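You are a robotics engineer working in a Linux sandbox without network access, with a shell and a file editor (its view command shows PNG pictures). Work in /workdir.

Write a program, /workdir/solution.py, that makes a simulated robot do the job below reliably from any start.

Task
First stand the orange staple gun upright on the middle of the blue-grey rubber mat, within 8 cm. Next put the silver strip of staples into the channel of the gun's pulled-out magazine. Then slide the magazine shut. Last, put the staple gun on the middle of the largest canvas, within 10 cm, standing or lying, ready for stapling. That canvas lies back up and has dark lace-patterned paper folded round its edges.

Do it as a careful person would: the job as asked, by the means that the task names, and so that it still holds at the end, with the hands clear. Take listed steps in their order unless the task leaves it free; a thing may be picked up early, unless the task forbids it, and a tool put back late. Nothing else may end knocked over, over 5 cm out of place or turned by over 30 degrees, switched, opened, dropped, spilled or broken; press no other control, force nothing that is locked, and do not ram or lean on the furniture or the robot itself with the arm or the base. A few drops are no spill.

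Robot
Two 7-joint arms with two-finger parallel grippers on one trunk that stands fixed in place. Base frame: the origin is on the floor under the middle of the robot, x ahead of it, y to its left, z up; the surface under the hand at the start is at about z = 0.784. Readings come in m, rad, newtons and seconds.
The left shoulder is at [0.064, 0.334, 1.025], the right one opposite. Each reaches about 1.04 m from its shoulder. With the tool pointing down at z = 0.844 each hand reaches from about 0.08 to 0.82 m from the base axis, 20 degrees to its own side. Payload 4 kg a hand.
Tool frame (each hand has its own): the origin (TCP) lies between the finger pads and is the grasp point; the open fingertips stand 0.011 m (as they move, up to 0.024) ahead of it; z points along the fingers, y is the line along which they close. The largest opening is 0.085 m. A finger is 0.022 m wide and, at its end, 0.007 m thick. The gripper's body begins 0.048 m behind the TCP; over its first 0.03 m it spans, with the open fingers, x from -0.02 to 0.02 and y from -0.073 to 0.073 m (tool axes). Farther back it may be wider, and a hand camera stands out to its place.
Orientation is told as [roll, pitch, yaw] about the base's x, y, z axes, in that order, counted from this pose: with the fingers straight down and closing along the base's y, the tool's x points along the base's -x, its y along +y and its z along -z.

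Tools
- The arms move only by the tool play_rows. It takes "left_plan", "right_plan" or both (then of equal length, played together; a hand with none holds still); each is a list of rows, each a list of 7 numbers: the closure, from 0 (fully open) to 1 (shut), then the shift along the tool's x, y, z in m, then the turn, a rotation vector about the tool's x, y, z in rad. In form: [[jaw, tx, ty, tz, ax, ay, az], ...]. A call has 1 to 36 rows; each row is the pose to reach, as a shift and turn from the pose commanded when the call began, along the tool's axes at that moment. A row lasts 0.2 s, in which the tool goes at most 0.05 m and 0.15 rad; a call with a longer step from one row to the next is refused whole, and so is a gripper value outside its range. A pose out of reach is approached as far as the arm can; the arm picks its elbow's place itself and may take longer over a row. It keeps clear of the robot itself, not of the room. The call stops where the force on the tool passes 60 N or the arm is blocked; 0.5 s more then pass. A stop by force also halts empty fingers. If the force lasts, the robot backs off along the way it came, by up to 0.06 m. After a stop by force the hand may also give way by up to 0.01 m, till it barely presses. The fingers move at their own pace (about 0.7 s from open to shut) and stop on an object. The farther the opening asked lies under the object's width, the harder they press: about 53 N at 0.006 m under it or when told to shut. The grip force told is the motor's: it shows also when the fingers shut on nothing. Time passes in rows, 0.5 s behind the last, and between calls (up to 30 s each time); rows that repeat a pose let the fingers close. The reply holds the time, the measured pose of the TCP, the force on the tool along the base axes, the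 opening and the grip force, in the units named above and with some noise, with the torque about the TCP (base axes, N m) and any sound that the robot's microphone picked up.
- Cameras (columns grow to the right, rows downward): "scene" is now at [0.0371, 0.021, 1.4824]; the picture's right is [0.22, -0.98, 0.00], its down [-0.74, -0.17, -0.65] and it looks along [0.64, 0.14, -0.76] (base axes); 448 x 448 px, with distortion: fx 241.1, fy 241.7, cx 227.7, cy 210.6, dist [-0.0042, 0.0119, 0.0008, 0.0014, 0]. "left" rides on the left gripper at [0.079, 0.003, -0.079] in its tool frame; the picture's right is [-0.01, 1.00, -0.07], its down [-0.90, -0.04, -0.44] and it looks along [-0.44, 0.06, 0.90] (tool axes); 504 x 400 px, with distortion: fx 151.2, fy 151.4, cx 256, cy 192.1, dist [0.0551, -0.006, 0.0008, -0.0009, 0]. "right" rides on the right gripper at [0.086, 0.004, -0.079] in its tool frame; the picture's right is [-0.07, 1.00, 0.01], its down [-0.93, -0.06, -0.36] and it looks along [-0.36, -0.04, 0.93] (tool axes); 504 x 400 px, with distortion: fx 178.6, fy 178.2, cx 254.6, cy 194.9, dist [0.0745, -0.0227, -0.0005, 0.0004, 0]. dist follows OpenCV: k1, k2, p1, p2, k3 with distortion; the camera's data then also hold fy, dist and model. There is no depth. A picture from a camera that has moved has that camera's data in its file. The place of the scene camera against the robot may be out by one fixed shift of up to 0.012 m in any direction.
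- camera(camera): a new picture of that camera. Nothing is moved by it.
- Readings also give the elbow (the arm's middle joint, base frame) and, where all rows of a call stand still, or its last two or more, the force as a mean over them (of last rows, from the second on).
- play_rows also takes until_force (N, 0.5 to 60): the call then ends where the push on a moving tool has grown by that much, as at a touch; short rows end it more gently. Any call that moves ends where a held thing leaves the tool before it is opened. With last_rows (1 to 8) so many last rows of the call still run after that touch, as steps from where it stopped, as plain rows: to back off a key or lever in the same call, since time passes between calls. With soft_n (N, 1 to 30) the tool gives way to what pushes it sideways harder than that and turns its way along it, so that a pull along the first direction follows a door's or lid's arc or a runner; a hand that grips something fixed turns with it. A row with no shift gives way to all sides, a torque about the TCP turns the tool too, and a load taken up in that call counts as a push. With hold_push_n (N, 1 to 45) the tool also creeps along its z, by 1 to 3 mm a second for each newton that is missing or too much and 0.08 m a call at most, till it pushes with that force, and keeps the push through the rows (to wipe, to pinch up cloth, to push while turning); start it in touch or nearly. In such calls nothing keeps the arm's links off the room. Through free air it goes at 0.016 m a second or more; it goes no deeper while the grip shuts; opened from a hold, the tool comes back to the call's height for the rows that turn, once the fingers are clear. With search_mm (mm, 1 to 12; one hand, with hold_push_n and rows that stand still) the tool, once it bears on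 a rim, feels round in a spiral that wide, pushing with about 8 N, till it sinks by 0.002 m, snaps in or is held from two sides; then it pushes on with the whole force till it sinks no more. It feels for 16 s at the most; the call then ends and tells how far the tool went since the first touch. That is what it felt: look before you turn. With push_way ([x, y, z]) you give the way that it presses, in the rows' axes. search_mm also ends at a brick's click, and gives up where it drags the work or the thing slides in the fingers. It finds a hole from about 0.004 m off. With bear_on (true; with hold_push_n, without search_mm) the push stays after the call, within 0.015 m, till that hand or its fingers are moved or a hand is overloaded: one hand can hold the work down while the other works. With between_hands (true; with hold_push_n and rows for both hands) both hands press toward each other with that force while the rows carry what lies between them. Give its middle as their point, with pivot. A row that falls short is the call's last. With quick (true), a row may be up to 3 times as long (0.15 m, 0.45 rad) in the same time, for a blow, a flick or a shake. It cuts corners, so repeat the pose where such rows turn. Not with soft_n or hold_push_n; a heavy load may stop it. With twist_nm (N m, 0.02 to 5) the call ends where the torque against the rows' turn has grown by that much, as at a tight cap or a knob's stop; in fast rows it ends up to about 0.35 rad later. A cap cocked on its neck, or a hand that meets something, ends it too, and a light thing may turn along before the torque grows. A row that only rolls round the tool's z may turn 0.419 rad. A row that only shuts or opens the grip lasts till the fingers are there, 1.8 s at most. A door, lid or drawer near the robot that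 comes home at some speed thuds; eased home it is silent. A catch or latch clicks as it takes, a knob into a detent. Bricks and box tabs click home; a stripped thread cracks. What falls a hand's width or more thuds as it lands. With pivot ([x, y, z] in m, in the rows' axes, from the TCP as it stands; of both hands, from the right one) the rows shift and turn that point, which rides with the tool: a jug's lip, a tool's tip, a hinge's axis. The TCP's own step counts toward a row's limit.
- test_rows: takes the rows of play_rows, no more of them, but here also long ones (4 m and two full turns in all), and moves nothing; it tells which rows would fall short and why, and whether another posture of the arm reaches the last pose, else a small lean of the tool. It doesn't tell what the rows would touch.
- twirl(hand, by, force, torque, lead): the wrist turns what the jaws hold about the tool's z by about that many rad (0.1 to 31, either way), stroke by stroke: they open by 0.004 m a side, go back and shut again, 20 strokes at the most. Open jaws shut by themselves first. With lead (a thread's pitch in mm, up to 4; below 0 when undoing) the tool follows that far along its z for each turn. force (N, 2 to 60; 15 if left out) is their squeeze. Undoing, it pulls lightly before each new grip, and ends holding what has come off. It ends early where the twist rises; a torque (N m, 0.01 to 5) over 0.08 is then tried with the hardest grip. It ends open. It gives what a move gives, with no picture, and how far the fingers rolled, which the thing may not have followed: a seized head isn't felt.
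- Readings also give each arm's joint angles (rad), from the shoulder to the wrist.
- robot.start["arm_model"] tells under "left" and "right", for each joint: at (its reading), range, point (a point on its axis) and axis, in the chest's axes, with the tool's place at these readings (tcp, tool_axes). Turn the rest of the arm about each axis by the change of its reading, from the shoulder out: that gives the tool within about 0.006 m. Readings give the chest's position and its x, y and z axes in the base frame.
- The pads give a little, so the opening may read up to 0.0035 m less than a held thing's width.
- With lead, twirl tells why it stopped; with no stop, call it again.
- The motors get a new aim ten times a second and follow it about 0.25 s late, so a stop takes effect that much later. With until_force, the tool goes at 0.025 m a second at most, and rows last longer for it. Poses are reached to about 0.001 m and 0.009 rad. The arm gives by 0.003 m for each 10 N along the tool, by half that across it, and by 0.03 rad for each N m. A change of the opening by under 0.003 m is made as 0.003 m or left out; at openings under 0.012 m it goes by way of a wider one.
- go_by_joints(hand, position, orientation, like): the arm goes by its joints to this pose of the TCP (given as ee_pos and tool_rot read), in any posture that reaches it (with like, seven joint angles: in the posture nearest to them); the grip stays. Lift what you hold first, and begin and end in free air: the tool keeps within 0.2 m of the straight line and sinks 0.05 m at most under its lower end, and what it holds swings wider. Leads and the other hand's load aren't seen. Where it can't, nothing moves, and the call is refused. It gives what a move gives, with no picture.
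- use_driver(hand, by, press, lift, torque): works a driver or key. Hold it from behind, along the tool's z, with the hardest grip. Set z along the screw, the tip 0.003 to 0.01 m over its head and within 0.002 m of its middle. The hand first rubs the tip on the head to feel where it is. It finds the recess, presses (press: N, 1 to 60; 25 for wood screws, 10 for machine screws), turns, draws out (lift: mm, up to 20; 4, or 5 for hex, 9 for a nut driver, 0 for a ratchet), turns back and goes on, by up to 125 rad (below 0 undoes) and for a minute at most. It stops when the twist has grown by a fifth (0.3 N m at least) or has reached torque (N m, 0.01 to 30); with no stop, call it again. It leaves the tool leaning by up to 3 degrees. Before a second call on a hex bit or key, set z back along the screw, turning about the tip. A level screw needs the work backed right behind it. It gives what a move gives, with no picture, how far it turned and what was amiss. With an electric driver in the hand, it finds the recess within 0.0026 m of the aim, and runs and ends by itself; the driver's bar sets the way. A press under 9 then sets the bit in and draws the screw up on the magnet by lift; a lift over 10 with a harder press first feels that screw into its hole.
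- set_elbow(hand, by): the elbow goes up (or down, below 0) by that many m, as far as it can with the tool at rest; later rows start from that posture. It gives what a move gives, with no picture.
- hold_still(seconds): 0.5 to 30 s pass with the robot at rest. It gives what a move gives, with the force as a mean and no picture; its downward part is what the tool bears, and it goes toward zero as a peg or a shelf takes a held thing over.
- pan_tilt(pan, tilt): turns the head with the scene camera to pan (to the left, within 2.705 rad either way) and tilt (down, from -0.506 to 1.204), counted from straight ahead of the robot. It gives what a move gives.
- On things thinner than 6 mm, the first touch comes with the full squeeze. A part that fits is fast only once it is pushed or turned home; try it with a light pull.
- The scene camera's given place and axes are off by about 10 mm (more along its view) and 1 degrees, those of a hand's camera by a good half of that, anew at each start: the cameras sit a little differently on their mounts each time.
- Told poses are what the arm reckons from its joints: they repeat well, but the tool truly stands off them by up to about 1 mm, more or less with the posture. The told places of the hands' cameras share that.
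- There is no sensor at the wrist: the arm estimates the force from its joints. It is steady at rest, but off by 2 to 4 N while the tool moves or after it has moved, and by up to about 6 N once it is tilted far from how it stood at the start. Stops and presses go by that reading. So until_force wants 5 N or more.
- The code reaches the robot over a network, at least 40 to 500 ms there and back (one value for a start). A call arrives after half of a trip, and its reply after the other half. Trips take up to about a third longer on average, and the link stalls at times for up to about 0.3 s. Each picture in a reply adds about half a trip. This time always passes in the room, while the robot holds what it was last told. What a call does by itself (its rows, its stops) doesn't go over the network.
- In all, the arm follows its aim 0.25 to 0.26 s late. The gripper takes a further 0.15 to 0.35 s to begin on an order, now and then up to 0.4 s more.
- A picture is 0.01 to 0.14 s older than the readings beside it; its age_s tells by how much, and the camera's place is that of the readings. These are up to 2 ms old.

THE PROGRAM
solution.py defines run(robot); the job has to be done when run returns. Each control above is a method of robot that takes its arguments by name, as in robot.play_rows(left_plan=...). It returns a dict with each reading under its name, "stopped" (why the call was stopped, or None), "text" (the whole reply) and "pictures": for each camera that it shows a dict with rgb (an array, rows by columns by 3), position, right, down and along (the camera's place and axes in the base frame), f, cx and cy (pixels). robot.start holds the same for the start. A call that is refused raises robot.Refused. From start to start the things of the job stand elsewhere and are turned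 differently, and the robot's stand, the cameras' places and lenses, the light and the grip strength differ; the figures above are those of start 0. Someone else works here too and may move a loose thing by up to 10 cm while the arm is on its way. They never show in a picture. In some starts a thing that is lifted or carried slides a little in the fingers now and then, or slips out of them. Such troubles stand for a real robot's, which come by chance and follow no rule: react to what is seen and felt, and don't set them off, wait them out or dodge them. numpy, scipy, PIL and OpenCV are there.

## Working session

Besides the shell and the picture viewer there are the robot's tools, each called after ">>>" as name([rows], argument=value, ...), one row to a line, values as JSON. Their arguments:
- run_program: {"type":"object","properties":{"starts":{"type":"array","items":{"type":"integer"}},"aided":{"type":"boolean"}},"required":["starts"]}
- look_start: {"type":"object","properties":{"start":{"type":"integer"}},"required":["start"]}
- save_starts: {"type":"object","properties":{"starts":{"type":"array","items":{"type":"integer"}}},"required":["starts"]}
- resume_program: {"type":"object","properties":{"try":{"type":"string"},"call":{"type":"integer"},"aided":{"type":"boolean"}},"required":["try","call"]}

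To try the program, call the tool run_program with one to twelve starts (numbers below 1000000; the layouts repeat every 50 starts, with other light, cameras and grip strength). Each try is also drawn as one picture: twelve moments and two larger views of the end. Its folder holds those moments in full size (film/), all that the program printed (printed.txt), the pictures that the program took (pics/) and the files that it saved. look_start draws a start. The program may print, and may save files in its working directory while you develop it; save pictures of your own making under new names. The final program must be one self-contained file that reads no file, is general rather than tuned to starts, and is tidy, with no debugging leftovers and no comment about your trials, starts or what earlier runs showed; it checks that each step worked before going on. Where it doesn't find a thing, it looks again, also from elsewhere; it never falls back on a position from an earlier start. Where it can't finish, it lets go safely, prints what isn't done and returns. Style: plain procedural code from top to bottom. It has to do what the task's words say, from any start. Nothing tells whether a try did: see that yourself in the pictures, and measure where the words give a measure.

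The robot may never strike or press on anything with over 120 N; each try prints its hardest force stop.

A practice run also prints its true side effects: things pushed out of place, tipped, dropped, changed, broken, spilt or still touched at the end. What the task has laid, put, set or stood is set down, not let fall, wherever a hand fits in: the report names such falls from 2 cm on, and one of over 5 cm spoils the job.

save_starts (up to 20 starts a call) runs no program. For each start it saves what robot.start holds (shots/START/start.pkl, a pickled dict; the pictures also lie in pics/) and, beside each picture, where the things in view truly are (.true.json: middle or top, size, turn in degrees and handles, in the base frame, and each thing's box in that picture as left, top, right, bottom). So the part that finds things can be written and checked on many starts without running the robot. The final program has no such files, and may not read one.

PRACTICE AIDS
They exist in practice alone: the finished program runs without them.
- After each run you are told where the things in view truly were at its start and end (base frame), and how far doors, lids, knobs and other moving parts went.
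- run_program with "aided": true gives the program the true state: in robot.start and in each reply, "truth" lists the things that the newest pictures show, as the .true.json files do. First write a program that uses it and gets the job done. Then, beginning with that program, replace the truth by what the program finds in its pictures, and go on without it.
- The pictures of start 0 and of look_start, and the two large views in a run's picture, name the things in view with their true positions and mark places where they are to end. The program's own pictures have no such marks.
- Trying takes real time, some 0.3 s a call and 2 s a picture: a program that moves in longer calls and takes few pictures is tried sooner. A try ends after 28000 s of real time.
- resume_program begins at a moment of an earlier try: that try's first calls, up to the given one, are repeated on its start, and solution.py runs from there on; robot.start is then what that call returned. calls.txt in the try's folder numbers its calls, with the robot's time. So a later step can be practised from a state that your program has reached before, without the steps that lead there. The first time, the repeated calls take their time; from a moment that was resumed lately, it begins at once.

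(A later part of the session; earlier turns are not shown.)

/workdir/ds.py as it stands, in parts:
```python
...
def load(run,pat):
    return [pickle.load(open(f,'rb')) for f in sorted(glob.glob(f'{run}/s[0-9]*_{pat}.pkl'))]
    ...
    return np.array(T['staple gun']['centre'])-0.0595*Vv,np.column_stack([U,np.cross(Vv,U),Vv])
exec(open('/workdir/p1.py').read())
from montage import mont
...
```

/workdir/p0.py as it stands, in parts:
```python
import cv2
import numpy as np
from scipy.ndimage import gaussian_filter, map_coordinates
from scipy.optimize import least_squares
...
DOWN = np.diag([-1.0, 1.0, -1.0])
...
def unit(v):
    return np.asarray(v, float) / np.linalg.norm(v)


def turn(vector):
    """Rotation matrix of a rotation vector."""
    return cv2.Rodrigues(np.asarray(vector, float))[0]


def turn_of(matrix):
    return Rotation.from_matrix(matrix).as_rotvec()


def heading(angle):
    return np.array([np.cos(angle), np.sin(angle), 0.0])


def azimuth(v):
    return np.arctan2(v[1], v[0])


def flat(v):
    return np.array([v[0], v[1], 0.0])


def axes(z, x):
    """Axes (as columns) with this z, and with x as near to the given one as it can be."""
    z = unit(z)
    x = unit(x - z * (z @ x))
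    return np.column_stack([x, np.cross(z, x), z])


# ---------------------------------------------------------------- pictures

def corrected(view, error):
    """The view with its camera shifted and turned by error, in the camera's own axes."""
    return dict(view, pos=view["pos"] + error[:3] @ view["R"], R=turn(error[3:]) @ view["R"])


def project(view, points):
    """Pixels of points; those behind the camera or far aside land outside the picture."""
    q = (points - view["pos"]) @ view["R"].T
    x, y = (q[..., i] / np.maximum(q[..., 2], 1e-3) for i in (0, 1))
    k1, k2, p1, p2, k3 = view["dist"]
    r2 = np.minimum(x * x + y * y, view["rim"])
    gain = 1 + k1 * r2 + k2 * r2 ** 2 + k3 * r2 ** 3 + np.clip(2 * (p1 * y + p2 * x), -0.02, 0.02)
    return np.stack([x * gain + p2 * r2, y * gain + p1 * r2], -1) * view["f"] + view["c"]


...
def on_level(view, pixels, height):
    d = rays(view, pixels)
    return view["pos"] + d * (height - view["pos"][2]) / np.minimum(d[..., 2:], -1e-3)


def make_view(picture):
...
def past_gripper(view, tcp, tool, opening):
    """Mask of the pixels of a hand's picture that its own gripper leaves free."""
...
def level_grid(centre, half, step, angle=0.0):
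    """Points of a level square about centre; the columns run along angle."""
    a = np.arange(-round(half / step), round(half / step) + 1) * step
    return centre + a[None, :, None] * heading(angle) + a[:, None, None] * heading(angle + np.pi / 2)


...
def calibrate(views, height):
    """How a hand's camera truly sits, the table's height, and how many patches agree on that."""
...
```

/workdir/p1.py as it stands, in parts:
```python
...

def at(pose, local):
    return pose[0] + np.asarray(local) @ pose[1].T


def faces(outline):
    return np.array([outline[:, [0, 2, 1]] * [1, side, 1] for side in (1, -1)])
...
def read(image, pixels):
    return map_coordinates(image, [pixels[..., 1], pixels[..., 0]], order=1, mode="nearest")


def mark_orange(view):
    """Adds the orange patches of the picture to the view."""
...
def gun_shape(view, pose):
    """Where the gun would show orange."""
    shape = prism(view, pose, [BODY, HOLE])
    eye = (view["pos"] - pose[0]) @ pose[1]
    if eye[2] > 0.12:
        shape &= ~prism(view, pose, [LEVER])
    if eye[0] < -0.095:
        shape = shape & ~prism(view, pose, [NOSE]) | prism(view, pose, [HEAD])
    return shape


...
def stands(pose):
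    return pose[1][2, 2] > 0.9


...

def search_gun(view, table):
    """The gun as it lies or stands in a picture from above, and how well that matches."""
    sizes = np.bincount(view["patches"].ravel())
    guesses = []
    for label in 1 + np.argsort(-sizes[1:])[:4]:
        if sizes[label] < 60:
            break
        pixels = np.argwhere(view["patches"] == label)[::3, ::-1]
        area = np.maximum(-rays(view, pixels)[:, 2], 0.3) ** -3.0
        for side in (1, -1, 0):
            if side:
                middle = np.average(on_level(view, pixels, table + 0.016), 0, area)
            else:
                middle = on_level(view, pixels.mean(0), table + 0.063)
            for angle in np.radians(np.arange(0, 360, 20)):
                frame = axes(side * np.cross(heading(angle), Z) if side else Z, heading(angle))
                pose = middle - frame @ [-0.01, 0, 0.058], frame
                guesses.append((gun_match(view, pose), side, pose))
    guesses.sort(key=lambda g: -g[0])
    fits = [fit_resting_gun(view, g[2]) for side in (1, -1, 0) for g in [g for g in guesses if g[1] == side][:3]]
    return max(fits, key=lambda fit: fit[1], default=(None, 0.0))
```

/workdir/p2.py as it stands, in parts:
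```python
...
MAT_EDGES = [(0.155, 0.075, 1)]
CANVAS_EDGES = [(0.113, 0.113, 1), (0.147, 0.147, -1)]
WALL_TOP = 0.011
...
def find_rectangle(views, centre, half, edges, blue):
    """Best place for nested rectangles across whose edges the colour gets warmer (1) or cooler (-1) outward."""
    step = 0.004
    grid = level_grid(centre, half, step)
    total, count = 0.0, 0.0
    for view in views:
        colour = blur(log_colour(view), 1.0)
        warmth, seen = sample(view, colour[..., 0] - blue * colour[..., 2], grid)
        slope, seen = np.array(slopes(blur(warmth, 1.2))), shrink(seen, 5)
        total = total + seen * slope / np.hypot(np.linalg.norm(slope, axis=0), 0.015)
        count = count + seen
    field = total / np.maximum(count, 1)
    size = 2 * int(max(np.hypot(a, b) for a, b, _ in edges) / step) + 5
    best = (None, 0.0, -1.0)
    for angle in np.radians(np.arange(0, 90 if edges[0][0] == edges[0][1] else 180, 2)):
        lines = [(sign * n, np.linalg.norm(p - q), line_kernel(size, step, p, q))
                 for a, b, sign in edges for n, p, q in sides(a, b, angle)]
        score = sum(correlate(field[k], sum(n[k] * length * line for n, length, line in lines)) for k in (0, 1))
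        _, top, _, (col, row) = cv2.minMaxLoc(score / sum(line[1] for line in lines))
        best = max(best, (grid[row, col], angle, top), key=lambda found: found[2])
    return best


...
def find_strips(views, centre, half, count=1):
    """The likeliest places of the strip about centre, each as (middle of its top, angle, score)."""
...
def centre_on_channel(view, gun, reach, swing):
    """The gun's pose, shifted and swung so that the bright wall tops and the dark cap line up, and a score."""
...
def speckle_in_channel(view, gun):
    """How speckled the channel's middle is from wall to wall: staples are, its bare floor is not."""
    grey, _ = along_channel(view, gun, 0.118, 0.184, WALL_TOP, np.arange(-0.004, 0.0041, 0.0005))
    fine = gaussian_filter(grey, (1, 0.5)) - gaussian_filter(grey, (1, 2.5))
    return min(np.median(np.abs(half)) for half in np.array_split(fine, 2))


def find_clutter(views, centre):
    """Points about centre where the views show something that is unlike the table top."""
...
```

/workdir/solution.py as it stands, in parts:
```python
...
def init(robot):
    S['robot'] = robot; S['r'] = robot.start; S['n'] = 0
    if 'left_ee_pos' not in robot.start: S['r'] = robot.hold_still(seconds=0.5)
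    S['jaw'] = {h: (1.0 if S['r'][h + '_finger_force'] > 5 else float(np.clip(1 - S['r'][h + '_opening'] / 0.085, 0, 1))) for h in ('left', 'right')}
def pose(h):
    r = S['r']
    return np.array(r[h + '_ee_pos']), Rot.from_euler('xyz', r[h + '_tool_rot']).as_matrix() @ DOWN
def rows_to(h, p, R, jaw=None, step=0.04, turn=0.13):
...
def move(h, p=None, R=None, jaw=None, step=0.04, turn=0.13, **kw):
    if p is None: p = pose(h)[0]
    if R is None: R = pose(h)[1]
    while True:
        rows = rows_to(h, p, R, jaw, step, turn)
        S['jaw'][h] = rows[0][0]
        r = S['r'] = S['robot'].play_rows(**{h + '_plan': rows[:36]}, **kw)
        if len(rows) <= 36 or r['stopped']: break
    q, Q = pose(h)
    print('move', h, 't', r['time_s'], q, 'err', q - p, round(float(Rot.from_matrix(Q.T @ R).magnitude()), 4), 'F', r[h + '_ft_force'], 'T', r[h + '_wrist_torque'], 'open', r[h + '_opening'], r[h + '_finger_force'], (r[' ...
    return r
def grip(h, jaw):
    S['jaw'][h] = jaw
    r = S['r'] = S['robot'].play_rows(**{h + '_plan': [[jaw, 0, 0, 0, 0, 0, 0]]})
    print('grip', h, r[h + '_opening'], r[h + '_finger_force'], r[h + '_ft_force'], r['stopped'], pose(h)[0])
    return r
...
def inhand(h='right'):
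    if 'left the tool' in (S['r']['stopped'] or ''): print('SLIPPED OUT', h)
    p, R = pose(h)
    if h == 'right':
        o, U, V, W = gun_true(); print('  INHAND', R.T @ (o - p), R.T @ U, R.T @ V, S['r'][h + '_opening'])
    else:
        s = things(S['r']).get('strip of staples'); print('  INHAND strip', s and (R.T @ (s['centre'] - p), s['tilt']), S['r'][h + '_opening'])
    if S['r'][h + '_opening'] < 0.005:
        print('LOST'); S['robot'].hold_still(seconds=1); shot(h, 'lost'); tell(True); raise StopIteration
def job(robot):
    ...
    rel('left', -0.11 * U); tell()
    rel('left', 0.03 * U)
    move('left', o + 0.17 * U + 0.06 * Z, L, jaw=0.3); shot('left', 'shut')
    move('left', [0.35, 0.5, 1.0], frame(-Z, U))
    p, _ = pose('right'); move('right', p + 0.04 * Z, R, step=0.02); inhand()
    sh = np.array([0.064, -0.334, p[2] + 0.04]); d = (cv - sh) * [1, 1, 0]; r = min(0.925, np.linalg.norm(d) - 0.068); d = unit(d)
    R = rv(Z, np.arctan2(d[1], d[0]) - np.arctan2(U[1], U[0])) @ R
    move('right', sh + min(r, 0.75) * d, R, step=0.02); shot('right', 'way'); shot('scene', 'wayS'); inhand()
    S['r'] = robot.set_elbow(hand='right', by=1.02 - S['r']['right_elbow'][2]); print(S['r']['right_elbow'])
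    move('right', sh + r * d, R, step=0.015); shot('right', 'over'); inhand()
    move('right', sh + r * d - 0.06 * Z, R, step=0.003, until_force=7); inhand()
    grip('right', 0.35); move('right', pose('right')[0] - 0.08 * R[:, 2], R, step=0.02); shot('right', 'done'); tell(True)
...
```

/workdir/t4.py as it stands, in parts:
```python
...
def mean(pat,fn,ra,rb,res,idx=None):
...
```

View /workdir/v/a.png

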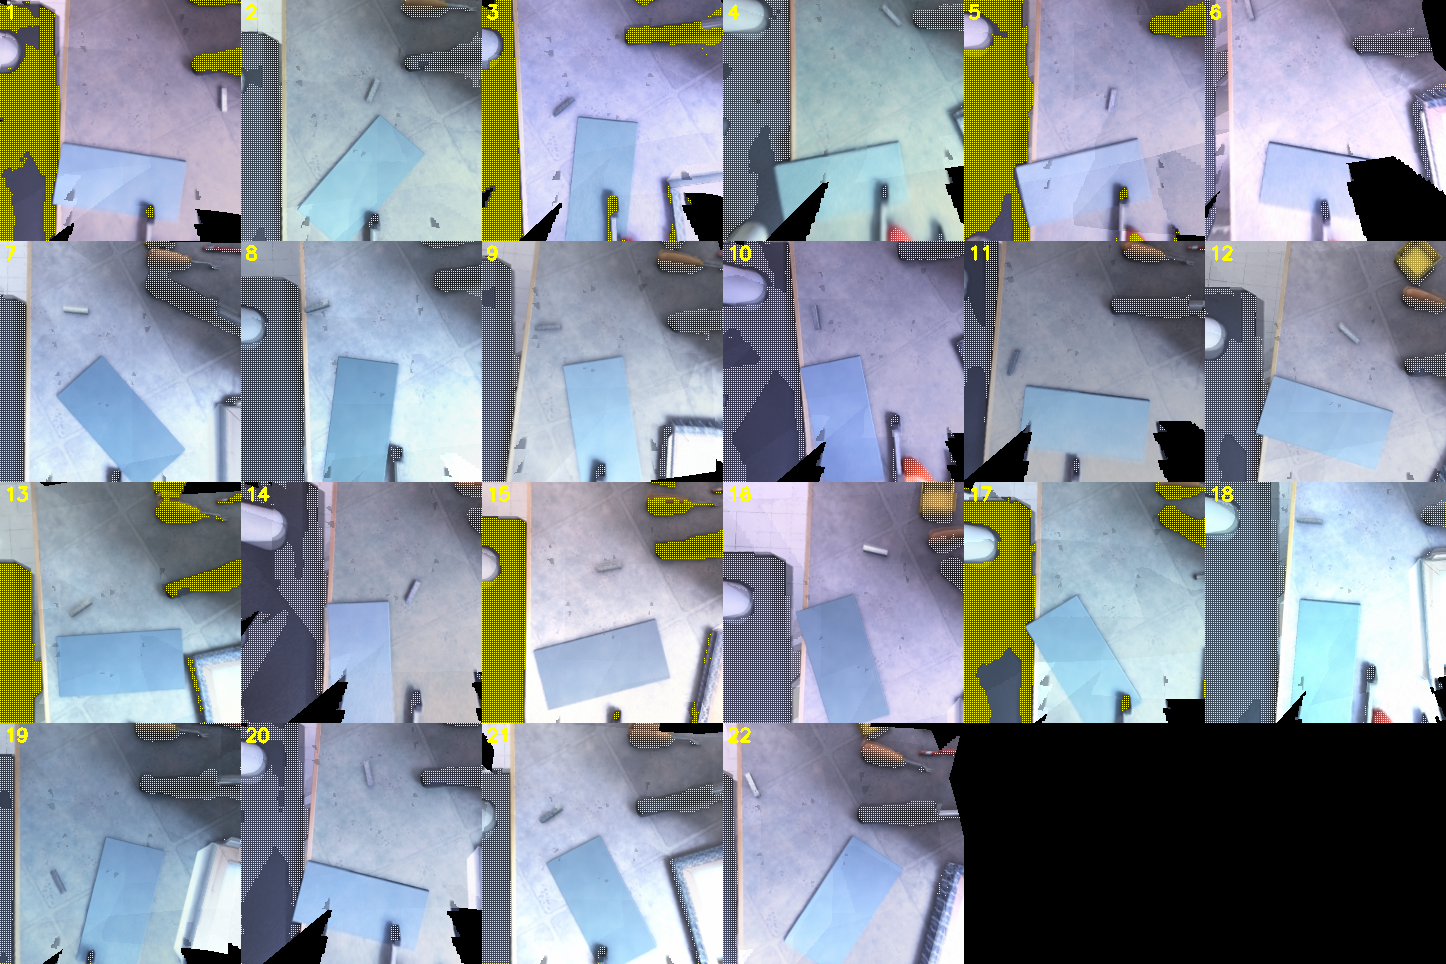

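```bash
cd /workdir && python3 - <<'EOF'
s=open('p0.py').read()
s=s.replace('''import cv2
import numpy as np
''','''"""Stands the staple gun on the mat, loads and shuts its magazine, and puts it on the largest canvas.

The right hand handles the gun; the left hand handles the strip and pushes the magazine.
"""
from itertools import product
from types import SimpleNamespace

import cv2
import numpy as np
from numpy.linalg import norm
''')
s=s.replace('''    return np.column_stack([x, np.cross(z, x), z])
''','''    return np.column_stack([x, np.cross(z, x), z])


def at(pose, local):
    """Where points lie that are given in a pose, which is (origin, axes)."""
    return pose[0] + np.asarray(local) @ pose[1].T


def within(pose, points):
    return (points - pose[0]) @ pose[1]


def compose(pose, local_pose):
    return at(pose, local_pose[0]), pose[1] @ local_pose[1]


def inverse(pose):
    return -pose[0] @ pose[1], pose[1].T
''')
open('p0.py','w').write(s.replace('np.linalg.norm','norm'))
s=open('p1.py').read()
s=s.replace('''def at(pose, local):
    return pose[0] + np.asarray(local) @ pose[1].T


''','').replace('eye = (view["pos"] - pose[0]) @ pose[1]','eye = within(pose, view["pos"])')
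open('p1.py','w').write(s.replace('np.linalg.norm','norm'))
s=open('p2.py').read(); open('p2.py','w').write(s.replace('np.linalg.norm','norm'))
EOF
cat > p3.py <<'EOF'


# ---------------------------------------------------------------- moving and looking
# rig holds the robot, its newest readings, and all that has been found out so far.
# A posture is (position, axes, joint angles).

FINGERTIP = 0.024
WRIST = np.array([0.0, 0.0, -0.31])
SHOULDER = np.array([0.064, -0.334, 1.025])
HOME = {"left": ([0.33, 0.52, 1.02], axes(-Z, X), [0.6, 0.07, 0.0, 1.88, 0.0, 1.2, 0.6]),
        "right": ([0.42, -0.34, 1.02], axes(-Z, X), [0.0, 0.16, 0.0, 1.77, 0.0, 1.21, 0.0])}
OUT_OF_SIDE_GRIP = [([0.7, -0.2, 1.1], axes(X, [0, -0.91, 0.42]), [0.39, 0.55, 0.02, 2.15, -0.4, -1.15, -0.98]),
                    ([0.65, -0.34, 1.08], axes([1, 0, -1], [1, -1, 1]), [-0.07, 0.21, -0.05, 1.81, 0.0, 0.33, -0.56])]
ELBOW_OUT = ([0.5, -0.36, 1.05], axes(-Z, Y), [-0.8, 0.65, -1.34, 1.43, 0.63, 1.55, 1.07])
BEFORE_NOSE_JOINTS = [-0.8, 1.45, -1.55, 2.0, 0.87, 0.52, 0.77]


class Setback(Exception):
    """A step didn't work out."""


def require(condition, complaint):
    if not condition:
        raise Setback(complaint)


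def hand(rig, side):
    tool = Rotation.from_euler("xyz", rig.now[side + "_tool_rot"]).as_matrix() @ DOWN
    return np.array(rig.now[side + "_ee_pos"]), tool


def play(rig, side, shift=0 * Z, spin=0 * Z, step=0.04, **stop):
    """Shifts and turns a hand along the base's axes. Returns why it was stopped, or None."""
    count = min(36, 1 + int(max(norm(shift) / step, norm(spin) / 0.13)))
    whole = (np.array([shift, spin]) @ hand(rig, side)[1]).ravel()
    rows = [[rig.jaw[side]] + (whole * k / count).tolist() for k in range(1, count + 1)]
    rig.now = rig.robot.play_rows(**{side + "_plan": rows}, **stop)
    if rig.trail[side] and (rig.now[side + "_opening"] < 0.004 or "left the tool" in str(rig.now["stopped"])):
        rig.trail[side] = []
        raise Setback(f"the {side} hand lost its hold")
    return rig.now["stopped"]


def move(rig, side, position, tool, step=0.04, slack=0.012):
    """Goes straight to a pose through free air, rolling the way round that the wrist allows."""
    here, now = hand(rig, side)
    spin = turn_of(tool @ now.T)
    roll = spin @ now[:, 2]
    if abs(roll) > max(0.5, 0.9 * norm(spin)) and abs(rig.now[side + "_joint angles"][6] + roll) > np.pi + 0.1:
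        spin *= 1 - 2 * np.pi / norm(spin)
    if rig.trail[side]:
        rig.trail[side].append((here, now))
    require(not play(rig, side, position - here, spin, step), f"the {side} hand ran into something")
    here, now = hand(rig, side)
    require(max(norm(position - here), 0.15 * norm(turn_of(tool @ now.T))) < slack, f"the {side} hand fell short")


def settle(rig, side, position, tool):
    """Goes to a pose as exactly as the arm can."""
    for _ in range(5):
        move(rig, side, position, tool, step=0.01)
        here, now = hand(rig, side)
        if norm(position - here) < 0.0005 and norm(turn_of(tool @ now.T)) < 0.008:
            break


def touch(rig, side, shift, force, step):
    """Moves by shift until something is in the way, and returns whether it was. A touch has to be felt twice."""
    goal = hand(rig, side)[0] + shift
    left_to_go = np.inf
    for _ in range(8):
        if not play(rig, side, goal - hand(rig, side)[0], step=step, until_force=force):
            return False
        before, left_to_go = left_to_go, (goal - hand(rig, side)[0]) @ unit(shift)
        if before - left_to_go < 0.0012:
            break
    return True


def rise(rig, side):
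    """Lifts a hand above all that stands on the table."""
    lack = rig.table + 0.21 - hand(rig, side)[0][2]
    if lack > 0.005:
        play(rig, side, lack * Z)


def travel(rig, side, position, tool):
    """Goes up, across and down to a pose."""
    rise(rig, side)
    move(rig, side, position + max(0.0, rig.table + 0.21 - position[2]) * Z, tool)
    move(rig, side, position, tool)


def by_joints(rig, side, position, tool, joints):
    angles = Rotation.from_matrix(tool @ DOWN).as_euler("xyz")
    rig.now = rig.robot.go_by_joints(hand=side, position=np.array(position).tolist(), orientation=angles.tolist(),
                                     like=joints)
    require(not rig.now["stopped"], f"the {side} arm ran into something")


def go_home(rig, side):
    rise(rig, side)
    position, tool = hand(rig, side)
    if side == "right" and tool[2, 2] > -0.6 and tool[2, 0] < 0.7:
        move(rig, side, np.array([min(position[0], 0.7), max(position[1], -0.02), rig.table + 0.28]), tool, slack=1)
        for posture in OUT_OF_SIDE_GRIP:
            by_joints(rig, side, *posture)
    elif side == "right" and tool[2, 2] > -0.6:
        by_joints(rig, side, *ELBOW_OUT)
    if norm(position - HOME[side][0]) > 0.005:
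        by_joints(rig, side, *HOME[side])


def set_jaws(rig, side, closure):
    rig.jaw[side], rig.trail[side] = closure, []
    play(rig, side)


def grasp(rig, side):
    """Shuts the jaws and returns the width that they hold. From here on the hand's trail is kept."""
    set_jaws(rig, side, 1.0)
    require(rig.now[side + "_opening"] > 0.004, f"the {side} hand shut on nothing")
    rig.trail[side] = [hand(rig, side)]
    return rig.now[side + "_opening"]


def release(rig, side):
    """Opens the jaws just enough, and draws the hand straight back."""
    spare = 0.009 if side == "left" else 0.02
    set_jaws(rig, side, max(0.0, 1 - (rig.now[side + "_opening"] + spare) / 0.085))
    play(rig, side, -0.06 * hand(rig, side)[1][:, 2], step=0.015)


def let_go(rig, side):
    """Takes what a hand holds back the way it came, sets it down, and takes the hand out of the way."""
    if rig.trail[side]:
        for pose in rig.trail[side][:0:-1]:
            move(rig, side, *pose, step=0.02, slack=1)
        touch(rig, side, -0.08 * Z, 7, 0.003)
    if hand(rig, side)[0][2] < rig.table + 0.17:
        release(rig, side)
    go_home(rig, side)


def picture(rig, camera):
    rig.now = rig.robot.hold_still(seconds=0.5)
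    view = corrected(make_view(rig.robot.camera(camera=camera)["pictures"][camera]), rig.error[camera])
    if camera != "scene":
        view["free"] = past_gripper(view, *hand(rig, camera), rig.now[camera + "_opening"])
    mark_orange(view)
    return view


def look_at(rig, side, spot, distance, facing, tilt):
    """A hand's picture of a spot on the table, from a distance, facing and tilted by so many degrees."""
    ahead, tilt = heading(np.radians(facing)), np.radians(tilt)
    tool = axes(np.sin(tilt) * ahead - np.cos(tilt) * Z, ahead)
    rig.jaw[side] = 0.0
    move(rig, side, flat(spot) + rig.table * Z - tool @ [0.08 - 0.14 * distance, 0, distance - 0.08], tool, slack=1)
    return picture(rig, side)


# ---------------------------------------------------------------- finding the things

SURVEY = {"left": [((0.45, 0.12), 0.32, -80, 15), ((0.42, 0.30), 0.20, -80, 0), ((0.36, 0.25), 0.25, 0, -15),
                   ((0.58, 0.25), 0.28, 0, 30), ((0.45, 0.20), 0.20, 90, -10), ((0.42, 0.36), 0.28, 90, 20)],
          "right": [((0.52, -0.14), 0.30, 80, 20), ((0.61, -0.23), 0.30, 0, 30), ((0.47, -0.31), 0.20, 0, -15),
                    ((0.49, -0.17), 0.20, -60, -10), ((0.49, -0.23), 0.28, -80, 12)]}


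def survey(rig):
    """Looks over the table with each hand, which also tells how its camera sits and how high the table is."""
    for side in HOME:
        by_joints(rig, side, *HOME[side])
    views, heights = [], []
    for side, looks in SURVEY.items():
        taken = [look_at(rig, side, *look) for look in looks]
        error, height, agreeing = calibrate(taken, rig.table)
        require(agreeing > 40, f"the {side} camera shows too little of the table")
        rig.error[side] = rig.error[side] + error
        views += [corrected(view, error) for view in taken]
        heights.append(height)
        go_home(rig, side)
    rig.table, rig.views = np.mean(heights), views


def in_reach(spot):
    return np.clip(spot, [0.35, -0.5, 0], [1.0, 0.3, 2])


def find_gun(rig):
    """Looks for the gun from above, at what shows orange to the scene camera. Returns the view that shows it."""
    rig.now = rig.robot.pan_tilt(pan=-0.1, tilt=0.9)
    scene = picture(rig, "scene")
    spots = [on_level(scene, pixels.mean(0), rig.table + 0.04) for pixels in orange_patches(scene, 20)]
    for (facing, tilt), spot in product(((0, 12), (0, 32), (-50, 25), (60, 25)), spots):
        view = look_at(rig, "right", in_reach(spot), 0.38, facing, tilt if spot[0] < 0.7 else 35)
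        gun, match = search_gun(view, rig.table)
        if match > 0.76:
            rig.gun = gun
            return view
    raise Setback("the staple gun can't be found")


def find_flat_thing(rig, name, views, spots, height, edges, blue, least):
    """(middle, angle) of a flat rectangle: from the views at hand, else from new looks round the spots."""
    level = (rig.table + height) * Z
    for spot, facing in product(spots, (15, -25)):
        if not views:
            views = [look_at(rig, "right", in_reach(spot), 0.42, facing, 35)]
            spot = find_rectangle(views, flat(spot) + level, 0.45, edges, blue)[0]
            views = [look_at(rig, "right", in_reach(spot), 0.38, facing, 35)]
        middle, angle, score = find_rectangle(views, flat(spot) + level, 0.4, edges, blue)
        if score > least:
            return middle, angle
        views = []
    raise Setback(f"the {name} can't be found")


def find_mat(rig, views):
    spots = np.array([[0.47, 0.02, 0], [0.5, 0.25, 0], [0.55, -0.3, 0]])
    rig.mat = find_flat_thing(rig, "mat", views, spots, 0.006, MAT_EDGES, 1.0, 0.5)


def find_canvas(rig):
    spots = np.array([[0.83, 0.02, 0], [0.8, -0.25, 0], [0.8, 0.25, 0]])
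    rig.canvas = find_flat_thing(rig, "canvas", [], spots, 0.014, CANVAS_EDGES, 1.3, 0.4)


def likely_strips(rig, views, centre, half):
    found = find_strips(views, flat(centre) + (rig.table + STRIP_HEIGHT) * Z, half, 3)
    return [(middle, heading(angle)) for middle, angle, score in found if score > 0.45]


# ---------------------------------------------------------------- carrying the gun
# A grip is the pose of the right tool in the gun's own axes.

HANDLE_GRIP = np.array([0.008, 0.013, 0.09]), axes(-Y, [-0.906, 0, 0.423])
HEAD_GRIP = np.array([-0.068, 0.0, 0.065]), axes([0.927, 0, -0.375], Z)


def upright(origin, angle):
    return origin, axes(Z, heading(angle))


def gap(points, gun, start, end):
    """Least level distance from points to a stretch of the gun's length."""
    local = within((gun[0], axes(Z, gun[1][:, 0])), np.reshape(points, (-1, 3)))
    return np.hypot(local[:, 0] - np.clip(local[:, 0], start, end), local[:, 1]).min(initial=1.0)


def room_at_strip(gun, middle, way):
    """How far the left hand stays from the standing gun as it takes the strip with its camera toward way."""
    side = np.cross(Z, way)
    body = middle + np.array([0.035 * side, -0.035 * side, -0.01 * way, 0.085 * way])
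    tips = middle + np.array([0.025 * way, -0.025 * way, 0.015 * side, -0.015 * side])
    return min(gap(body, gun, -0.09, 0.09) - 0.05, gap(tips, gun, 0.0, 0.2) - 0.022)


def place_on_mat(rig):
    """A pose near the mat's middle, magazine to the left, that both arms reach and that leaves room round it."""
    middle, angle = rig.mat
    clutter = find_clutter(rig.views, middle + 0.1 * Y)
    clutter = clutter[norm(within(rig.gun, clutter) - [0.06, 0, 0.04], axis=1) > 0.19]

    def worth(gun):
        strips = [max(room_at_strip(gun, spot, way), room_at_strip(gun, spot, -way)) for spot, way in rig.strips[:1]]
        room = min(strips + [0.03]) + min(0.03, gap(clutter, gun, -0.1, 0.24) - 0.02)
        cramp = max(0, 0.067 - at(gun, [0, 0.323, 0])[0]) + max(0, 0.32 - norm(at(gun, [-0.4, 0, 0.19]) - SHOULDER))
        return 3 * room - 2 * cramp - 0.5 * norm(at(gun, [0.015, 0, 0]) - middle) - 0.06 * abs(gun[1][0, 0])

    offsets = [d for d in level_grid(0 * Z, 0.05, 0.01).reshape(-1, 3)
               if norm(d) < 0.051 and abs(d @ heading(angle + np.pi / 2)) < 0.045]
    return max((upright(middle + d, a) for d, a in product(offsets, np.radians(range(70, 101, 5)))), key=worth)


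def place_on_canvas(rig, grip):
    """A pose on the canvas's middle, turned toward a diagonal so that the gun fits inside the frame."""
    middle, angle = rig.canvas
    outward = azimuth(middle - SHOULDER)
    facing = max(outward + np.radians(range(-20, 21, 5)),
                 key=lambda a: min(0.9, abs(np.sin(2 * (a - angle)))) - 0.5 * abs(a - outward))
    origin, frame = upright(flat(middle) + rig.table * Z, facing - azimuth(grip[1][:, 2]))
    beyond = max(0.0, norm(at(compose((origin, frame), grip), WRIST) - SHOULDER) - 0.68)
    return origin - 0.006 * frame[:, 0] - beyond * heading(outward), frame


def come_up_to_gun(rig, grip, short, closure):
    """Brings the right hand just short of a grip, and makes sure that the gun is still there."""
    rig.jaw["right"] = closure
    for _ in range(3):
        position, tool = compose(rig.gun, grip)
        move(rig, "right", position - short * tool[:, 2], tool)
        rig.gun, match = fit_resting_gun(picture(rig, "right"), rig.gun)
        require(match > 0.75, "the gun is no longer where it was seen")
        if norm(at(rig.gun, grip[0]) - position) < 0.004:
            break


def grip_gun(rig, grip):
    blocked = touch(rig, "right", at(rig.gun, grip[0]) - hand(rig, "right")[0], 10, 0.005)
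    require(not blocked or norm(at(rig.gun, grip[0]) - hand(rig, "right")[0]) < 0.004, "the fingers met something")
    require(0.022 < grasp(rig, "right") < 0.032, "the fingers didn't get round the gun")
    rig.grip = grip


def held_gun(rig):
    return compose(hand(rig, "right"), inverse(rig.grip))


def check_grip(rig, camera):
    """Looks how the gun sits in the fingers now. Returns whether it has stayed put."""
    leeway = [0.008, 0.008, 0.003, 0.15, 0.08, 0.15] if camera == "right" else [0.005, 0.002, 0.005, 0.01, 0.3, 0.01]
    before = held_gun(rig)
    gun, match = fit_gun(picture(rig, camera), before, leeway, at(rig.grip, [0, 0, 0.005]))
    if match < 0.6:
        return True
    rig.grip = compose(inverse(gun), hand(rig, "right"))
    return norm(gun[0] - before[0]) < 0.006 and norm(turn_of(gun[1] @ before[1].T)) < 0.06


def carry_to(rig, pose, camera, step=0.03):
    """Brings the held gun to a pose, making up for any sliding in the fingers."""
    for _ in range(3):
        move(rig, "right", *compose(pose, rig.grip), step=step)
        if check_grip(rig, camera):
            break


def set_gun_down(rig, place):
    require(touch(rig, "right", (place[0][2] - 0.015 - held_gun(rig)[0][2]) * Z, 7, 0.003), "nothing bears the gun")
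    guess = held_gun(rig)
    release(rig, "right")
    rig.gun, match = fit_resting_gun(picture(rig, "right"), guess)
    require(match > 0.7, "the gun didn't stay standing")


def handle_grip(gun):
    """The grip on the handle from whichever side lies up."""
    side = np.sign(gun[1][2, 1])
    return HANDLE_GRIP[0] * [1, side, 1], axes(-side * Y, side * HANDLE_GRIP[1][:, 0])


def stand_up_by_handle(rig, place):
    """Takes the lying gun by its handle, rolls it upright and stands it at a place."""
    come_up_to_gun(rig, handle_grip(rig.gun), 0.045, 0.48)
    grip_gun(rig, handle_grip(rig.gun))
    play(rig, "right", 0.04 * Z, step=0.02)
    check_grip(rig, "right")
    frame = axes(Z, np.sign(rig.gun[1][2, 1]) * Y)
    carry_to(rig, (np.array([0.505, -0.19, rig.table + 0.04]), turn(np.pi / 4 * Y) @ frame), "right")
    carry_to(rig, (np.array([0.563, max(-0.11, place[0][1] - 0.11), rig.table + 0.045]), frame), "right")
    carry_to(rig, (flat(place[0]) + (rig.table + 0.04) * Z, place[1]), "right")
    set_gun_down(rig, place)


def come_up_to_head(rig):
    require(unit(flat(rig.gun[0] - SHOULDER)) @ rig.gun[1][:, 0] > 0, "the gun's head is turned away")
    position, tool = compose(rig.gun, HEAD_GRIP)
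    by_joints(rig, "right", *ELBOW_OUT)
    by_joints(rig, "right", position - 0.12 * tool[:, 2] + 0.05 * Z, tool, BEFORE_NOSE_JOINTS)
    come_up_to_gun(rig, HEAD_GRIP, 0.07, 0.2)


def watch(rig, goal):
    """Poses the left hand so that it sees the gun from the side all the way to a goal. Returns its view."""
    eye = np.array([np.clip(goal[0] - 0.22, 0.4, 0.68), max(rig.gun[0][1], goal[1]) + 0.3, rig.table + 0.36])
    ahead = flat(0.8 * goal + 0.2 * rig.gun[0] - eye)
    tool = axes(0.8 * ahead - 0.33 * Z, ahead)
    rise(rig, "left")
    rig.jaw["left"] = 0.0
    move(rig, "left", eye - tool @ [0.08, 0, -0.08], tool, slack=1)
    return picture(rig, "left")


def carry_by_head(rig, place):
    """Carries the gun, held by its head, to a place. Its tail is kept high, since the tail sinks if it slides."""
    start, tail_up = held_gun(rig), turn(-0.2 * Y)
    swing = turn_of(place[1] @ start[1].T)[2]
    for share in (0.0, 0.35, 0.7, 1.0):
        origin = flat(start[0] + share * (place[0] - start[0])) + (rig.table + 0.058) * Z
        _, frame = upright(origin, azimuth(start[1][:, 0]) + share * swing)
        carry_to(rig, (origin, frame @ tail_up), "left", step=0.02)
        if share and rig.now["right_elbow"][2] > 1.06:
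            rig.now = rig.robot.set_elbow(hand="right", by=1.03 - rig.now["right_elbow"][2])
    carry_to(rig, (flat(place[0]) + (rig.table + 0.03) * Z, place[1]), "left", step=0.01)
    set_gun_down(rig, place)


# ---------------------------------------------------------------- handling the strip

STRIP_HEIGHT = 0.008
STRIP_JUTS = 0.004
OVER_CHANNEL = 0.152


def look_into_channel(rig):
    """Measures the standing gun from behind. Returns whether the strip lies in the channel."""
    rig.jaw["left"] = 0.0
    travel(rig, "left", at(rig.gun, [0.21, 0, 0.2]), axes(-Z, rig.gun[1][:, 0]))
    gun, match = fit_gun(picture(rig, "left"), rig.gun, [0.02, 0.02, 0.001, 0.005, 0.005, 0.05])
    require(match > 0.65, "the gun is no longer where it stood")
    gun = upright(flat(gun[0]) + rig.mat[0][2] * Z, azimuth(gun[1][:, 0]))
    move(rig, "left", at(gun, [0.165, 0, 0.08]), axes(-Z, gun[1][:, 0]))
    view = picture(rig, "left")
    rig.gun, score = centre_on_channel(view, gun, 0.014, 0.06)
    require(score > 1.4, "the open channel doesn't show")
    return speckle_in_channel(view, rig.gun) > 0.008


def hover_over_strip(rig, middle, way):
    """Closes in on a strip. Returns its middle and direction as seen from just above, or None."""
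    def worth(d):
        room = min(room_at_strip(rig.gun, middle + k * rig.gun[1][:, 0], d) for k in (0, 0.05, 0.1, 0.2))
        return min(room, 0.03) + 0.005 * d @ heading(1.0)

    way = max((way, -way), key=worth)
    require(room_at_strip(rig.gun, middle, way) > -0.005, "the strip lies too close to the gun")
    rig.jaw["left"] = 0.68
    travel(rig, "left", middle + 0.1 * Z - 0.01 * way, axes(-Z, way))
    for height in (0.04, None):
        middle, angle, score = find_strips([picture(rig, "left")], middle, 0.02)[0]
        if score < 0.48 or abs(heading(angle) @ way) < 0.9:
            return None
        way = heading(angle) * np.sign(heading(angle) @ way)
        if height:
            move(rig, "left", middle + height * Z, axes(-Z, way))
    return middle, way


def find_strip(rig):
    """Ends just above the strip. Where it isn't found, the hand looks round its last place, then farther."""
    for half in (0.0, 0.16, 0.35):
        if half:
            centre = rig.strips[0][0] if rig.strips and half < 0.2 else at(rig.gun, [0.2, -0.05, 0])
            rise(rig, "left")
            looks = [(centre + (half - 0.16) * heading(np.radians(a)) / 2, 0.33, a, 10) for a in (90, 10, -70)]
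            rig.strips = likely_strips(rig, [look_at(rig, "left", *look) for look in looks], centre, half)
        for guess in rig.strips:
            strip = hover_over_strip(rig, *guess)
            if strip:
                rig.strips = [strip]
                return strip
    raise Setback("the strip of staples can't be found")


def take_strip(rig):
    """Takes the strip by its sides, so that its lower half juts out below the fingertips."""
    middle, way = find_strip(rig)
    tool = axes(-Z, way)
    settle(rig, "left", middle + 0.005 * way + (FINGERTIP + 0.01) * Z, tool)
    require(touch(rig, "left", -0.03 * Z, 6, 0.002), "the table isn't felt under the strip")
    position = hand(rig, "left")[0]
    if abs(position[2] - FINGERTIP - rig.table) < 0.003:
        rig.gun = flat(rig.gun[0]) + (position[2] - FINGERTIP + 0.006) * Z, rig.gun[1]
    settle(rig, "left", position + STRIP_JUTS * Z, tool)
    require(0.0098 < grasp(rig, "left") < 0.0135, "the fingers don't hold the strip by its sides")


def seat_strip(rig):
    """Brings the strip in from behind the magazine, lines it up by sight and lets go once it is in the channel."""
    position, tool = hand(rig, "left")
    play(rig, "left", (rig.table + 0.067 - position[2]) * Z, step=0.015)
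    u, w, height = within(rig.gun, hand(rig, "left")[0])
    if u < 0.23:
        move(rig, "left", at(rig.gun, [0.24, np.clip(w, -0.12, 0.12), height]), tool, step=0.03)
    tool = axes(-Z, rig.gun[1][:, 0])
    move(rig, "left", at(rig.gun, [0.24, 0, height]), tool, step=0.03)
    for aside in (0.0, 0.0, 0.001, -0.001):
        move(rig, "left", at(rig.gun, [OVER_CHANNEL, 0, height]), tool, step=0.02)
        view = picture(rig, "left")
        outline = at(hand(rig, "left"), list(product((-0.04, 0.03), (-0.0065, 0.0065), (0.02, 0.028))))
        cv2.fillConvexPoly(view["free"], cv2.convexHull(np.round(project(view, outline)).astype(np.int32)), 0)
        rig.gun, score = centre_on_channel(view, rig.gun, 0.005, 0.0)
        require(score > 1.1, "the channel doesn't show under the strip")
        seat = at(rig.gun, [OVER_CHANNEL, aside, WALL_TOP + FINGERTIP + 0.0005])
        settle(rig, "left", seat + (STRIP_JUTS + 0.002) * Z, tool)
        touch(rig, "left", seat - hand(rig, "left")[0], 7, 0.001)
        if hand(rig, "left")[0][2] < seat[2] + 0.0012:
            return release(rig, "left")
    raise Setback("the strip doesn't sink into the channel")


# ---------------------------------------------------------------- the job

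def stand_gun_on_mat(rig):
    for _ in range(3):
        view = find_gun(rig)
        if stands(rig.gun):
            find_mat(rig, [view])
            if norm(flat(rig.gun[0] - rig.mat[0])) < 0.07 and rig.gun[1][1, 0] > 0.85:
                return go_home(rig, "right")
            come_up_to_head(rig)
            watch(rig, rig.mat[0])
            grip_gun(rig, HEAD_GRIP)
            carry_by_head(rig, place_on_mat(rig))
            go_home(rig, "left")
        else:
            require(rig.gun[1][2, 1] > 0, "the gun lies on the side from which the hand can't stand it up")
            stand_up_by_handle(rig, place_on_mat(rig))
        go_home(rig, "right")
    raise Setback("the gun doesn't stand on the middle of the mat")


def load_strip(rig):
    if not look_into_channel(rig):
        take_strip(rig)
        seat_strip(rig)
        require(look_into_channel(rig), "the strip doesn't lie flat in the channel")


def shut_magazine(rig):
    """The right hand holds the gun's head while the left fingertips push the magazine's cap home."""
    come_up_to_head(rig)
    gun, rear = rig.channel, rig.channel[1][:, 0]
    tool = axes(-0.927 * Z - 0.375 * rear, rear)
    edge = tool @ [-0.011, 0, FINGERTIP]
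    rig.jaw["left"] = 1.0
    move(rig, "left", at(gun, [0.215, 0, 0.05]) - edge, tool)
    move(rig, "left", at(gun, [0.215, 0, 0.014]) - edge, tool, step=0.015)
    grip_gun(rig, HEAD_GRIP)
    for end, force in ((0.108, 15), (0.103, 25), (0.095, 45)):
        play(rig, "left", (end - within(gun, hand(rig, "left")[0] + edge)[0]) * rear, step=0.005, until_force=force)
        rig.shut = "click" in rig.now["text"]
        if rig.shut:
            break
    play(rig, "left", 0.06 * rear, step=0.02)
    require(rig.shut, "the magazine didn't click shut")


def put_gun_on_canvas(rig):
    if not rig.trail["right"]:
        find_canvas(rig)
        find_gun(rig)
        if stands(rig.gun):
            come_up_to_head(rig)
            grip_gun(rig, HEAD_GRIP)
    see_canvas(rig, watch(rig, rig.canvas[0]))
    if stands(rig.gun):
        carry_by_head(rig, place_on_canvas(rig, HEAD_GRIP))
    else:
        stand_up_by_handle(rig, place_on_canvas(rig, handle_grip(rig.gun)))
    play(rig, "right", 0.06 * Z - 0.08 * hand(rig, "right")[1][:, 2])
    view = picture(rig, "left")
    see_canvas(rig, view)
    gun, match = fit_resting_gun(view, rig.gun)
    require(match > 0.6 and norm(flat(gun[0] - rig.canvas[0])) < 0.085, "the gun isn't on the middle of the canvas")


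def see_canvas(rig, view):
    middle, angle, score = find_rectangle([view], rig.canvas[0], 0.35, CANVAS_EDGES, 1.3)
    if score > 0.4:
        rig.canvas = middle, angle


def do_job(rig):
    if not rig.views:
        survey(rig)
        rig.strips = likely_strips(rig, rig.views, np.array([0.5, 0.25, 0]), 0.32)
    if not rig.mat:
        find_mat(rig, rig.views)
    if not rig.canvas:
        find_canvas(rig)
        go_home(rig, "right")
    if not rig.shut:
        rig.done = 0
        stand_gun_on_mat(rig)
        rig.done = 1
        load_strip(rig)
        rig.done, rig.channel = 2, rig.gun
        shut_magazine(rig)
        rig.done = 3
    put_gun_on_canvas(rig)


def run(robot):
    rig = SimpleNamespace(robot=robot, now=robot.start, table=0.784, jaw={"left": 0.0, "right": 0.0},
                          trail={"left": [], "right": []}, error=dict.fromkeys(("left", "right", "scene"), np.zeros(6)),
                          views=[], strips=[], mat=None, canvas=None, gun=None, grip=None, shut=False, done=0)
    steps = ["standing the gun on the mat", "loading the strip", "shutting the magazine", "putting the gun on the canvas"]
    for _ in range(8):
        try:
            return do_job(rig)
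        except (Setback, robot.Refused) as why:
            print(f"Setback while {steps[rig.done]}: {why}")
        for side in ("left", "right", "left", "right"):
            try:
                let_go(rig, side)
            except (Setback, robot.Refused) as why:
                print(f"While taking the {side} hand away: {why}")
    print("Not done: " + ", ".join(steps[rig.done:]))
EOF
python3 - <<'EOF'
s=open('/workdir/p1.py').read()
old=s[s.index('def search_gun'):s.index('        area = np.maximum')]
new='''def orange_patches(view, least):
    """The pixels of the largest orange patches, the largest first."""
    sizes = np.bincount(view["patches"].ravel())
    return [np.argwhere(view["patches"] == label)[::3, ::-1]
            for label in 1 + np.argsort(-sizes[1:])[:3] if sizes[label] >= least]


def search_gun(view, table):
    """The gun as it lies or stands in a picture from above, and how well that matches."""
    guesses = []
    for pixels in orange_patches(view, 60):
'''
open('/workdir/p1.py','w').write(s.replace(old,new))
EOF
cat > dbg.py <<'EOF'


import pickle, time, traceback
np.set_printoptions(precision=4, suppress=True, linewidth=220)
def _f(x):
    if isinstance(x, dict): return 'view%s' % x.get('n', '') if 'rgb' in x else 'dict'
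    if isinstance(x, (tuple, list)): return '(' + ' '.join(_f(y) for y in x) + ')'
    if isinstance(x, np.ndarray):
        if x.shape == (3, 3): return 'rpy' + str(np.round(Rotation.from_matrix(x).as_euler('xyz', degrees=True), 1))
        return str(x) if x.size < 9 else 'arr%d' % len(x)
    if isinstance(x, float): return '%.4f' % x
    return str(x)
class Spy:
    def __init__(s, robot): s.r = robot; s.start = robot.start; s.Refused = robot.Refused; s.n = 0; s.last = robot.start; s.stack = []
    def __getattr__(s, name):
        def call(**kw):
            if 'HOOK' in globals(): HOOK(s, name, kw)
            try: r = getattr(s.r, name)(**kw)
            except s.Refused as e: print('REFUSED', name, {k: v for k, v in kw.items() if 'plan' not in k}, e); raise
            s.n += 1
            if name == 'camera':
                d = dict(s.last); d.update(r); d['error'] = dict(s.rig.error); d['table'] = s.rig.table
                pickle.dump(d, open('s%03d_%s.pkl' % (s.n, s.stack[-1] if s.stack else ''), 'wb'))
                if 'truth' in r:
                    t = r['truth']; T = {x['name']: x for x in (t.get('things', t) if isinstance(t, dict) else t)}
                    o = ''
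                    if all(k in T for k in ('staple gun', 'staple magazine', 'staple gun lever')):
                        U = unit(T['staple magazine']['axis']); V = unit(np.cross(U, T['staple gun lever']['axis']))
                        o += _f((np.array(T['staple gun']['centre']) - 0.0595 * V, np.column_stack([U, np.cross(V, U), V])))
                    for k in ('strip of staples', 'silicone iron rest', 'large canvas'):
                        if k in T: o += ' %s %s %s/%s' % (k[:5], T[k]['centre'], T[k]['yaw'], T[k].get('tilt'))
                    print('   %d pic %s TRUE %s' % (s.n, kw['camera'], o))
                return r
            s.last = r
            h = kw.get('hand') or ('left' if 'left_plan' in kw else 'right' if 'right_plan' in kw else None)
            if h and name != 'test_rows':
                print('   %d %s %s t%.0f %s F%s o%.4f/%.0f q%s el%.2f %s %s %s' % (s.n, name[:6], h[0].upper(), r['time_s'], r[h + '_ee_pos'], r[h + '_ft_force'], r[h + '_opening'], r[h + '_finger_force'], np.round(r[h + '_joint angles'], 2), r[h + '_elbow'][2], kw.get('until_force', ''), (r['stopped'] or '')[:70], [x for x in r['text'].split('\n') if 'heard' in x] or ''))
            return r
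        return call
def _wrap(name):
    g = globals(); f = g[name]
    def w(*a, **k):
        if a and isinstance(a[0], SimpleNamespace): SPY.rig = a[0]
        SPY.stack.append(name); t = time.process_time()
        try: r = f(*a, **k)
        finally: SPY.stack.pop()
        print('>', '/'.join(SPY.stack[-1:] + [name]), _f(r), '%.1fs' % (time.process_time() - t)); return r
    g[name] = w
for _n in '''survey calibrate search_gun fit_resting_gun find_rectangle find_strips centre_on_channel speckle_in_channel find_gun find_mat find_canvas place_on_mat place_on_canvas
 come_up_to_gun check_grip set_gun_down watch look_into_channel hover_over_strip find_strip take_strip seat_strip shut_magazine put_gun_on_canvas let_go do_job'''.split(): _wrap(_n)
_fit = fit_gun
def fit_gun(*a, **k):
    r = _fit(*a, **k)
    if SPY.stack[-1] != 'fit_resting_gun': print('> fit', SPY.stack[-1], _f(r), 'guess', _f(a[1]))
    return r
_frg = fit_resting_gun
def fit_resting_gun(view, guess):
    if SPY.stack[-1] != 'search_gun': return _frg(view, guess)
    import io, contextlib
    with contextlib.redirect_stdout(io.StringIO()): return _frg(view, guess)
_run = run
def run(robot):
    global SPY
    SPY = Spy(robot); pickle.dump(robot.start, open('start.pkl', 'wb'))
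    try: _run(SPY)
    except Exception: print(traceback.format_exc())
    print('END t', SPY.last['time_s'], 'calls', SPY.n)
    print(' ' * 2600)
EOF
cat > build.sh <<'EOF'
#!/bin/bash
cd /workdir; cat p0.py p1.py p2.py p3.py "$@" > solution.py; python3 -c "import solution" && wc -l solution.py
EOF
chmod +x build.sh; ./build.sh dbg.py; python3 -c "
import pickle; print([k for k in pickle.load(open('/workdir/shots/0/start.pkl','rb'))])"
```

```text
1153 solution.py
['stopped', 'text', 'time_s', 'left_ee_pos', 'left_tool_rot', 'left_ft_force', 'left_wrist_torque', 'left_opening', 'left_finger_force', 'left_joint angles', 'left_elbow', 'right_ee_pos', 'right_tool_rot', 'right_ft_force', 'right_wrist_torque', 'right_opening', 'right_finger_force', 'right_joint angles', 'right_elbow', 'chest position', 'chest axes', 'head pan, tilt', 'pictures', 'arm_model']
```

>>> run_program(starts=[0,2], aided=true)

```text
start 0: the program ran to its end; ended at 2094 s after 1204 calls; force stops 0; side effects: none; picture: runs/012_start0/film.png
truly, at the start (base frame, m): staple gun middle [0.549, -0.161, 0.797], turned -153.0 degrees; iron rest top [0.451, 0.163, 0.789], turned -80.0 degrees; strip of staples middle [0.337, 0.401, 0.787], turned 62.0 degrees; staple channel top [0.478, -0.022, 0.797], turned -153.0 degrees; staple magazine middle [0.481, -0.004, 0.797], slid to 0.095 (shut 0.0, open 0.095); large canvas middle [0.913, 0.179, 0.792], turned -82.0 degrees; silicone iron rest middle [0.451, 0.163, 0.786], turned -80.0 degrees; staple gun lever middle [0.625, -0.148, 0.797], turned to -0.0 degrees (shut 0.0, open 27.0); staple lifter middle [0.596, 0.562, 0.795], turned -4.0 degrees; staple box middle [0.505, 0.656, 0.793], turned -32.0 degrees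; claw hammer middle [0.694, 0.469, 0.798], turned 11.0 degrees
truly, at the end (base frame, m): staple gun middle [0.604, 0.16, 0.849], turned -20.0 degrees; iron rest top [0.453, 0.167, 0.789], turned -81.0 degrees; strip of staples middle [0.337, 0.401, 0.787], turned 62.0 degrees; staple channel top [0.654, 0.294, 0.792], turned -20.0 degrees; staple magazine middle [0.66, 0.31, 0.797], slid to 0.0919 (shut 0.0, open 0.095); large canvas middle [0.913, 0.179, 0.792], turned -82.0 degrees; staple lifter middle [0.596, 0.562, 0.795], turned -4.0 degrees; staple box middle [0.505, 0.656, 0.793], turned -32.0 degrees; pine offcut middle [0.511, 0.768, 0.793], turned -6.0 degrees; silicone iron rest middle [0.453, 0.167, 0.786], turned -81.0 degrees; small canvas middle [0.736, -0.554, 0.792], turned -80.0 degrees; teal dotted cotton middle [0.736, -0.555, 0.784], its own corners [[0.578, -0.442, 0.784], [0.623, -0.709, 0.784], [0.891, -0.666, 0.784], [0.846, -0.399, 0.784]], 100% lying open
truly, parts that move: staple magazine slides from 0 (shut) to 95 (open) mm: 95 at the start, 91.9 to 95 on the way, 91.9 at the end; staple gun lever turns from 0 (shut) to 27 (open) degrees: -0 at the start, -0 to -0 on the way, -0 at the end

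start 2: the program ran to its end; ended at 358 s after 187 calls; force stops 0; side effects: none; picture: runs/012_start2/film.png
truly, at the start (base frame, m): staple gun middle [0.522, -0.202, 0.788], turned 166.0 degrees; iron rest top [0.438, 0.076, 0.779], turned 139.0 degrees; strip of staples middle [0.466, 0.299, 0.777], turned -24.0 degrees; staple channel top [0.466, -0.056, 0.791], turned 166.0 degrees; staple magazine middle [0.47, -0.039, 0.791], slid to 0.0948 (shut 0.0, open 0.095); large canvas middle [0.936, 0.154, 0.782], turned 177.0 degrees; silicone iron rest middle [0.438, 0.076, 0.776], turned 139.0 degrees; staple gun lever middle [0.599, -0.196, 0.786], turned to -0.0 degrees (shut 0.0, open 27.0); staple lifter middle [0.63, 0.503, 0.784], turned -2.0 degrees; claw hammer middle [0.704, 0.385, 0.787], turned 7.0 degrees
truly, at the end (base frame, m): staple gun middle [0.924, 0.153, 0.834], turned -62.0 degrees; iron rest top [0.437, 0.076, 0.779], turned 139.0 degrees; staple channel top [0.969, 0.178, 0.778], turned -62.0 degrees; staple magazine middle [0.984, 0.186, 0.782], slid to 0.0 (shut 0.0, open 0.095); large canvas middle [0.936, 0.154, 0.782], turned 177.0 degrees; staple gun lever middle [0.929, 0.156, 0.911], turned to -0.0 degrees (shut 0.0, open 27.0); staple lifter middle [0.63, 0.503, 0.784], turned -2.0 degrees; claw hammer middle [0.704, 0.385, 0.787], turned 7.0 degrees; pencil middle [0.766, 0.548, 0.777], turned 5.0 degrees; black lace paper middle [0.934, 0.152, 0.778], its own corners [[1.078, 0.3, 0.79], [0.79, 0.305, 0.796], [0.776, 0.008, 0.774], [1.064, -0.005, 0.792]], 86% lying open; staple box middle [0.565, 0.61, 0.783], turned -114.0 degrees; silicone iron rest middle [0.437, 0.076, 0.776], turned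 139.0 degrees; old canvas middle [0.816, 0.695, 0.781], turned -80.0 degrees; ruler middle [0.998, 0.5, 0.775], turned 21.0 degrees; pine offcut middle [0.543, 0.765, 0.783], turned -34.0 degrees; spring clamp middle [1.033, 0.436, 0.786], turned 13.0 degrees
truly, parts that move: staple magazine slides from 0 (shut) to 95 (open) mm: 94.8 at the start, 0 to 95 on the way, 0 at the end; staple gun lever turns from 0 (shut) to 27 (open) degrees: -0 at the start, -0 to -0 on the way, -0 at the end
```

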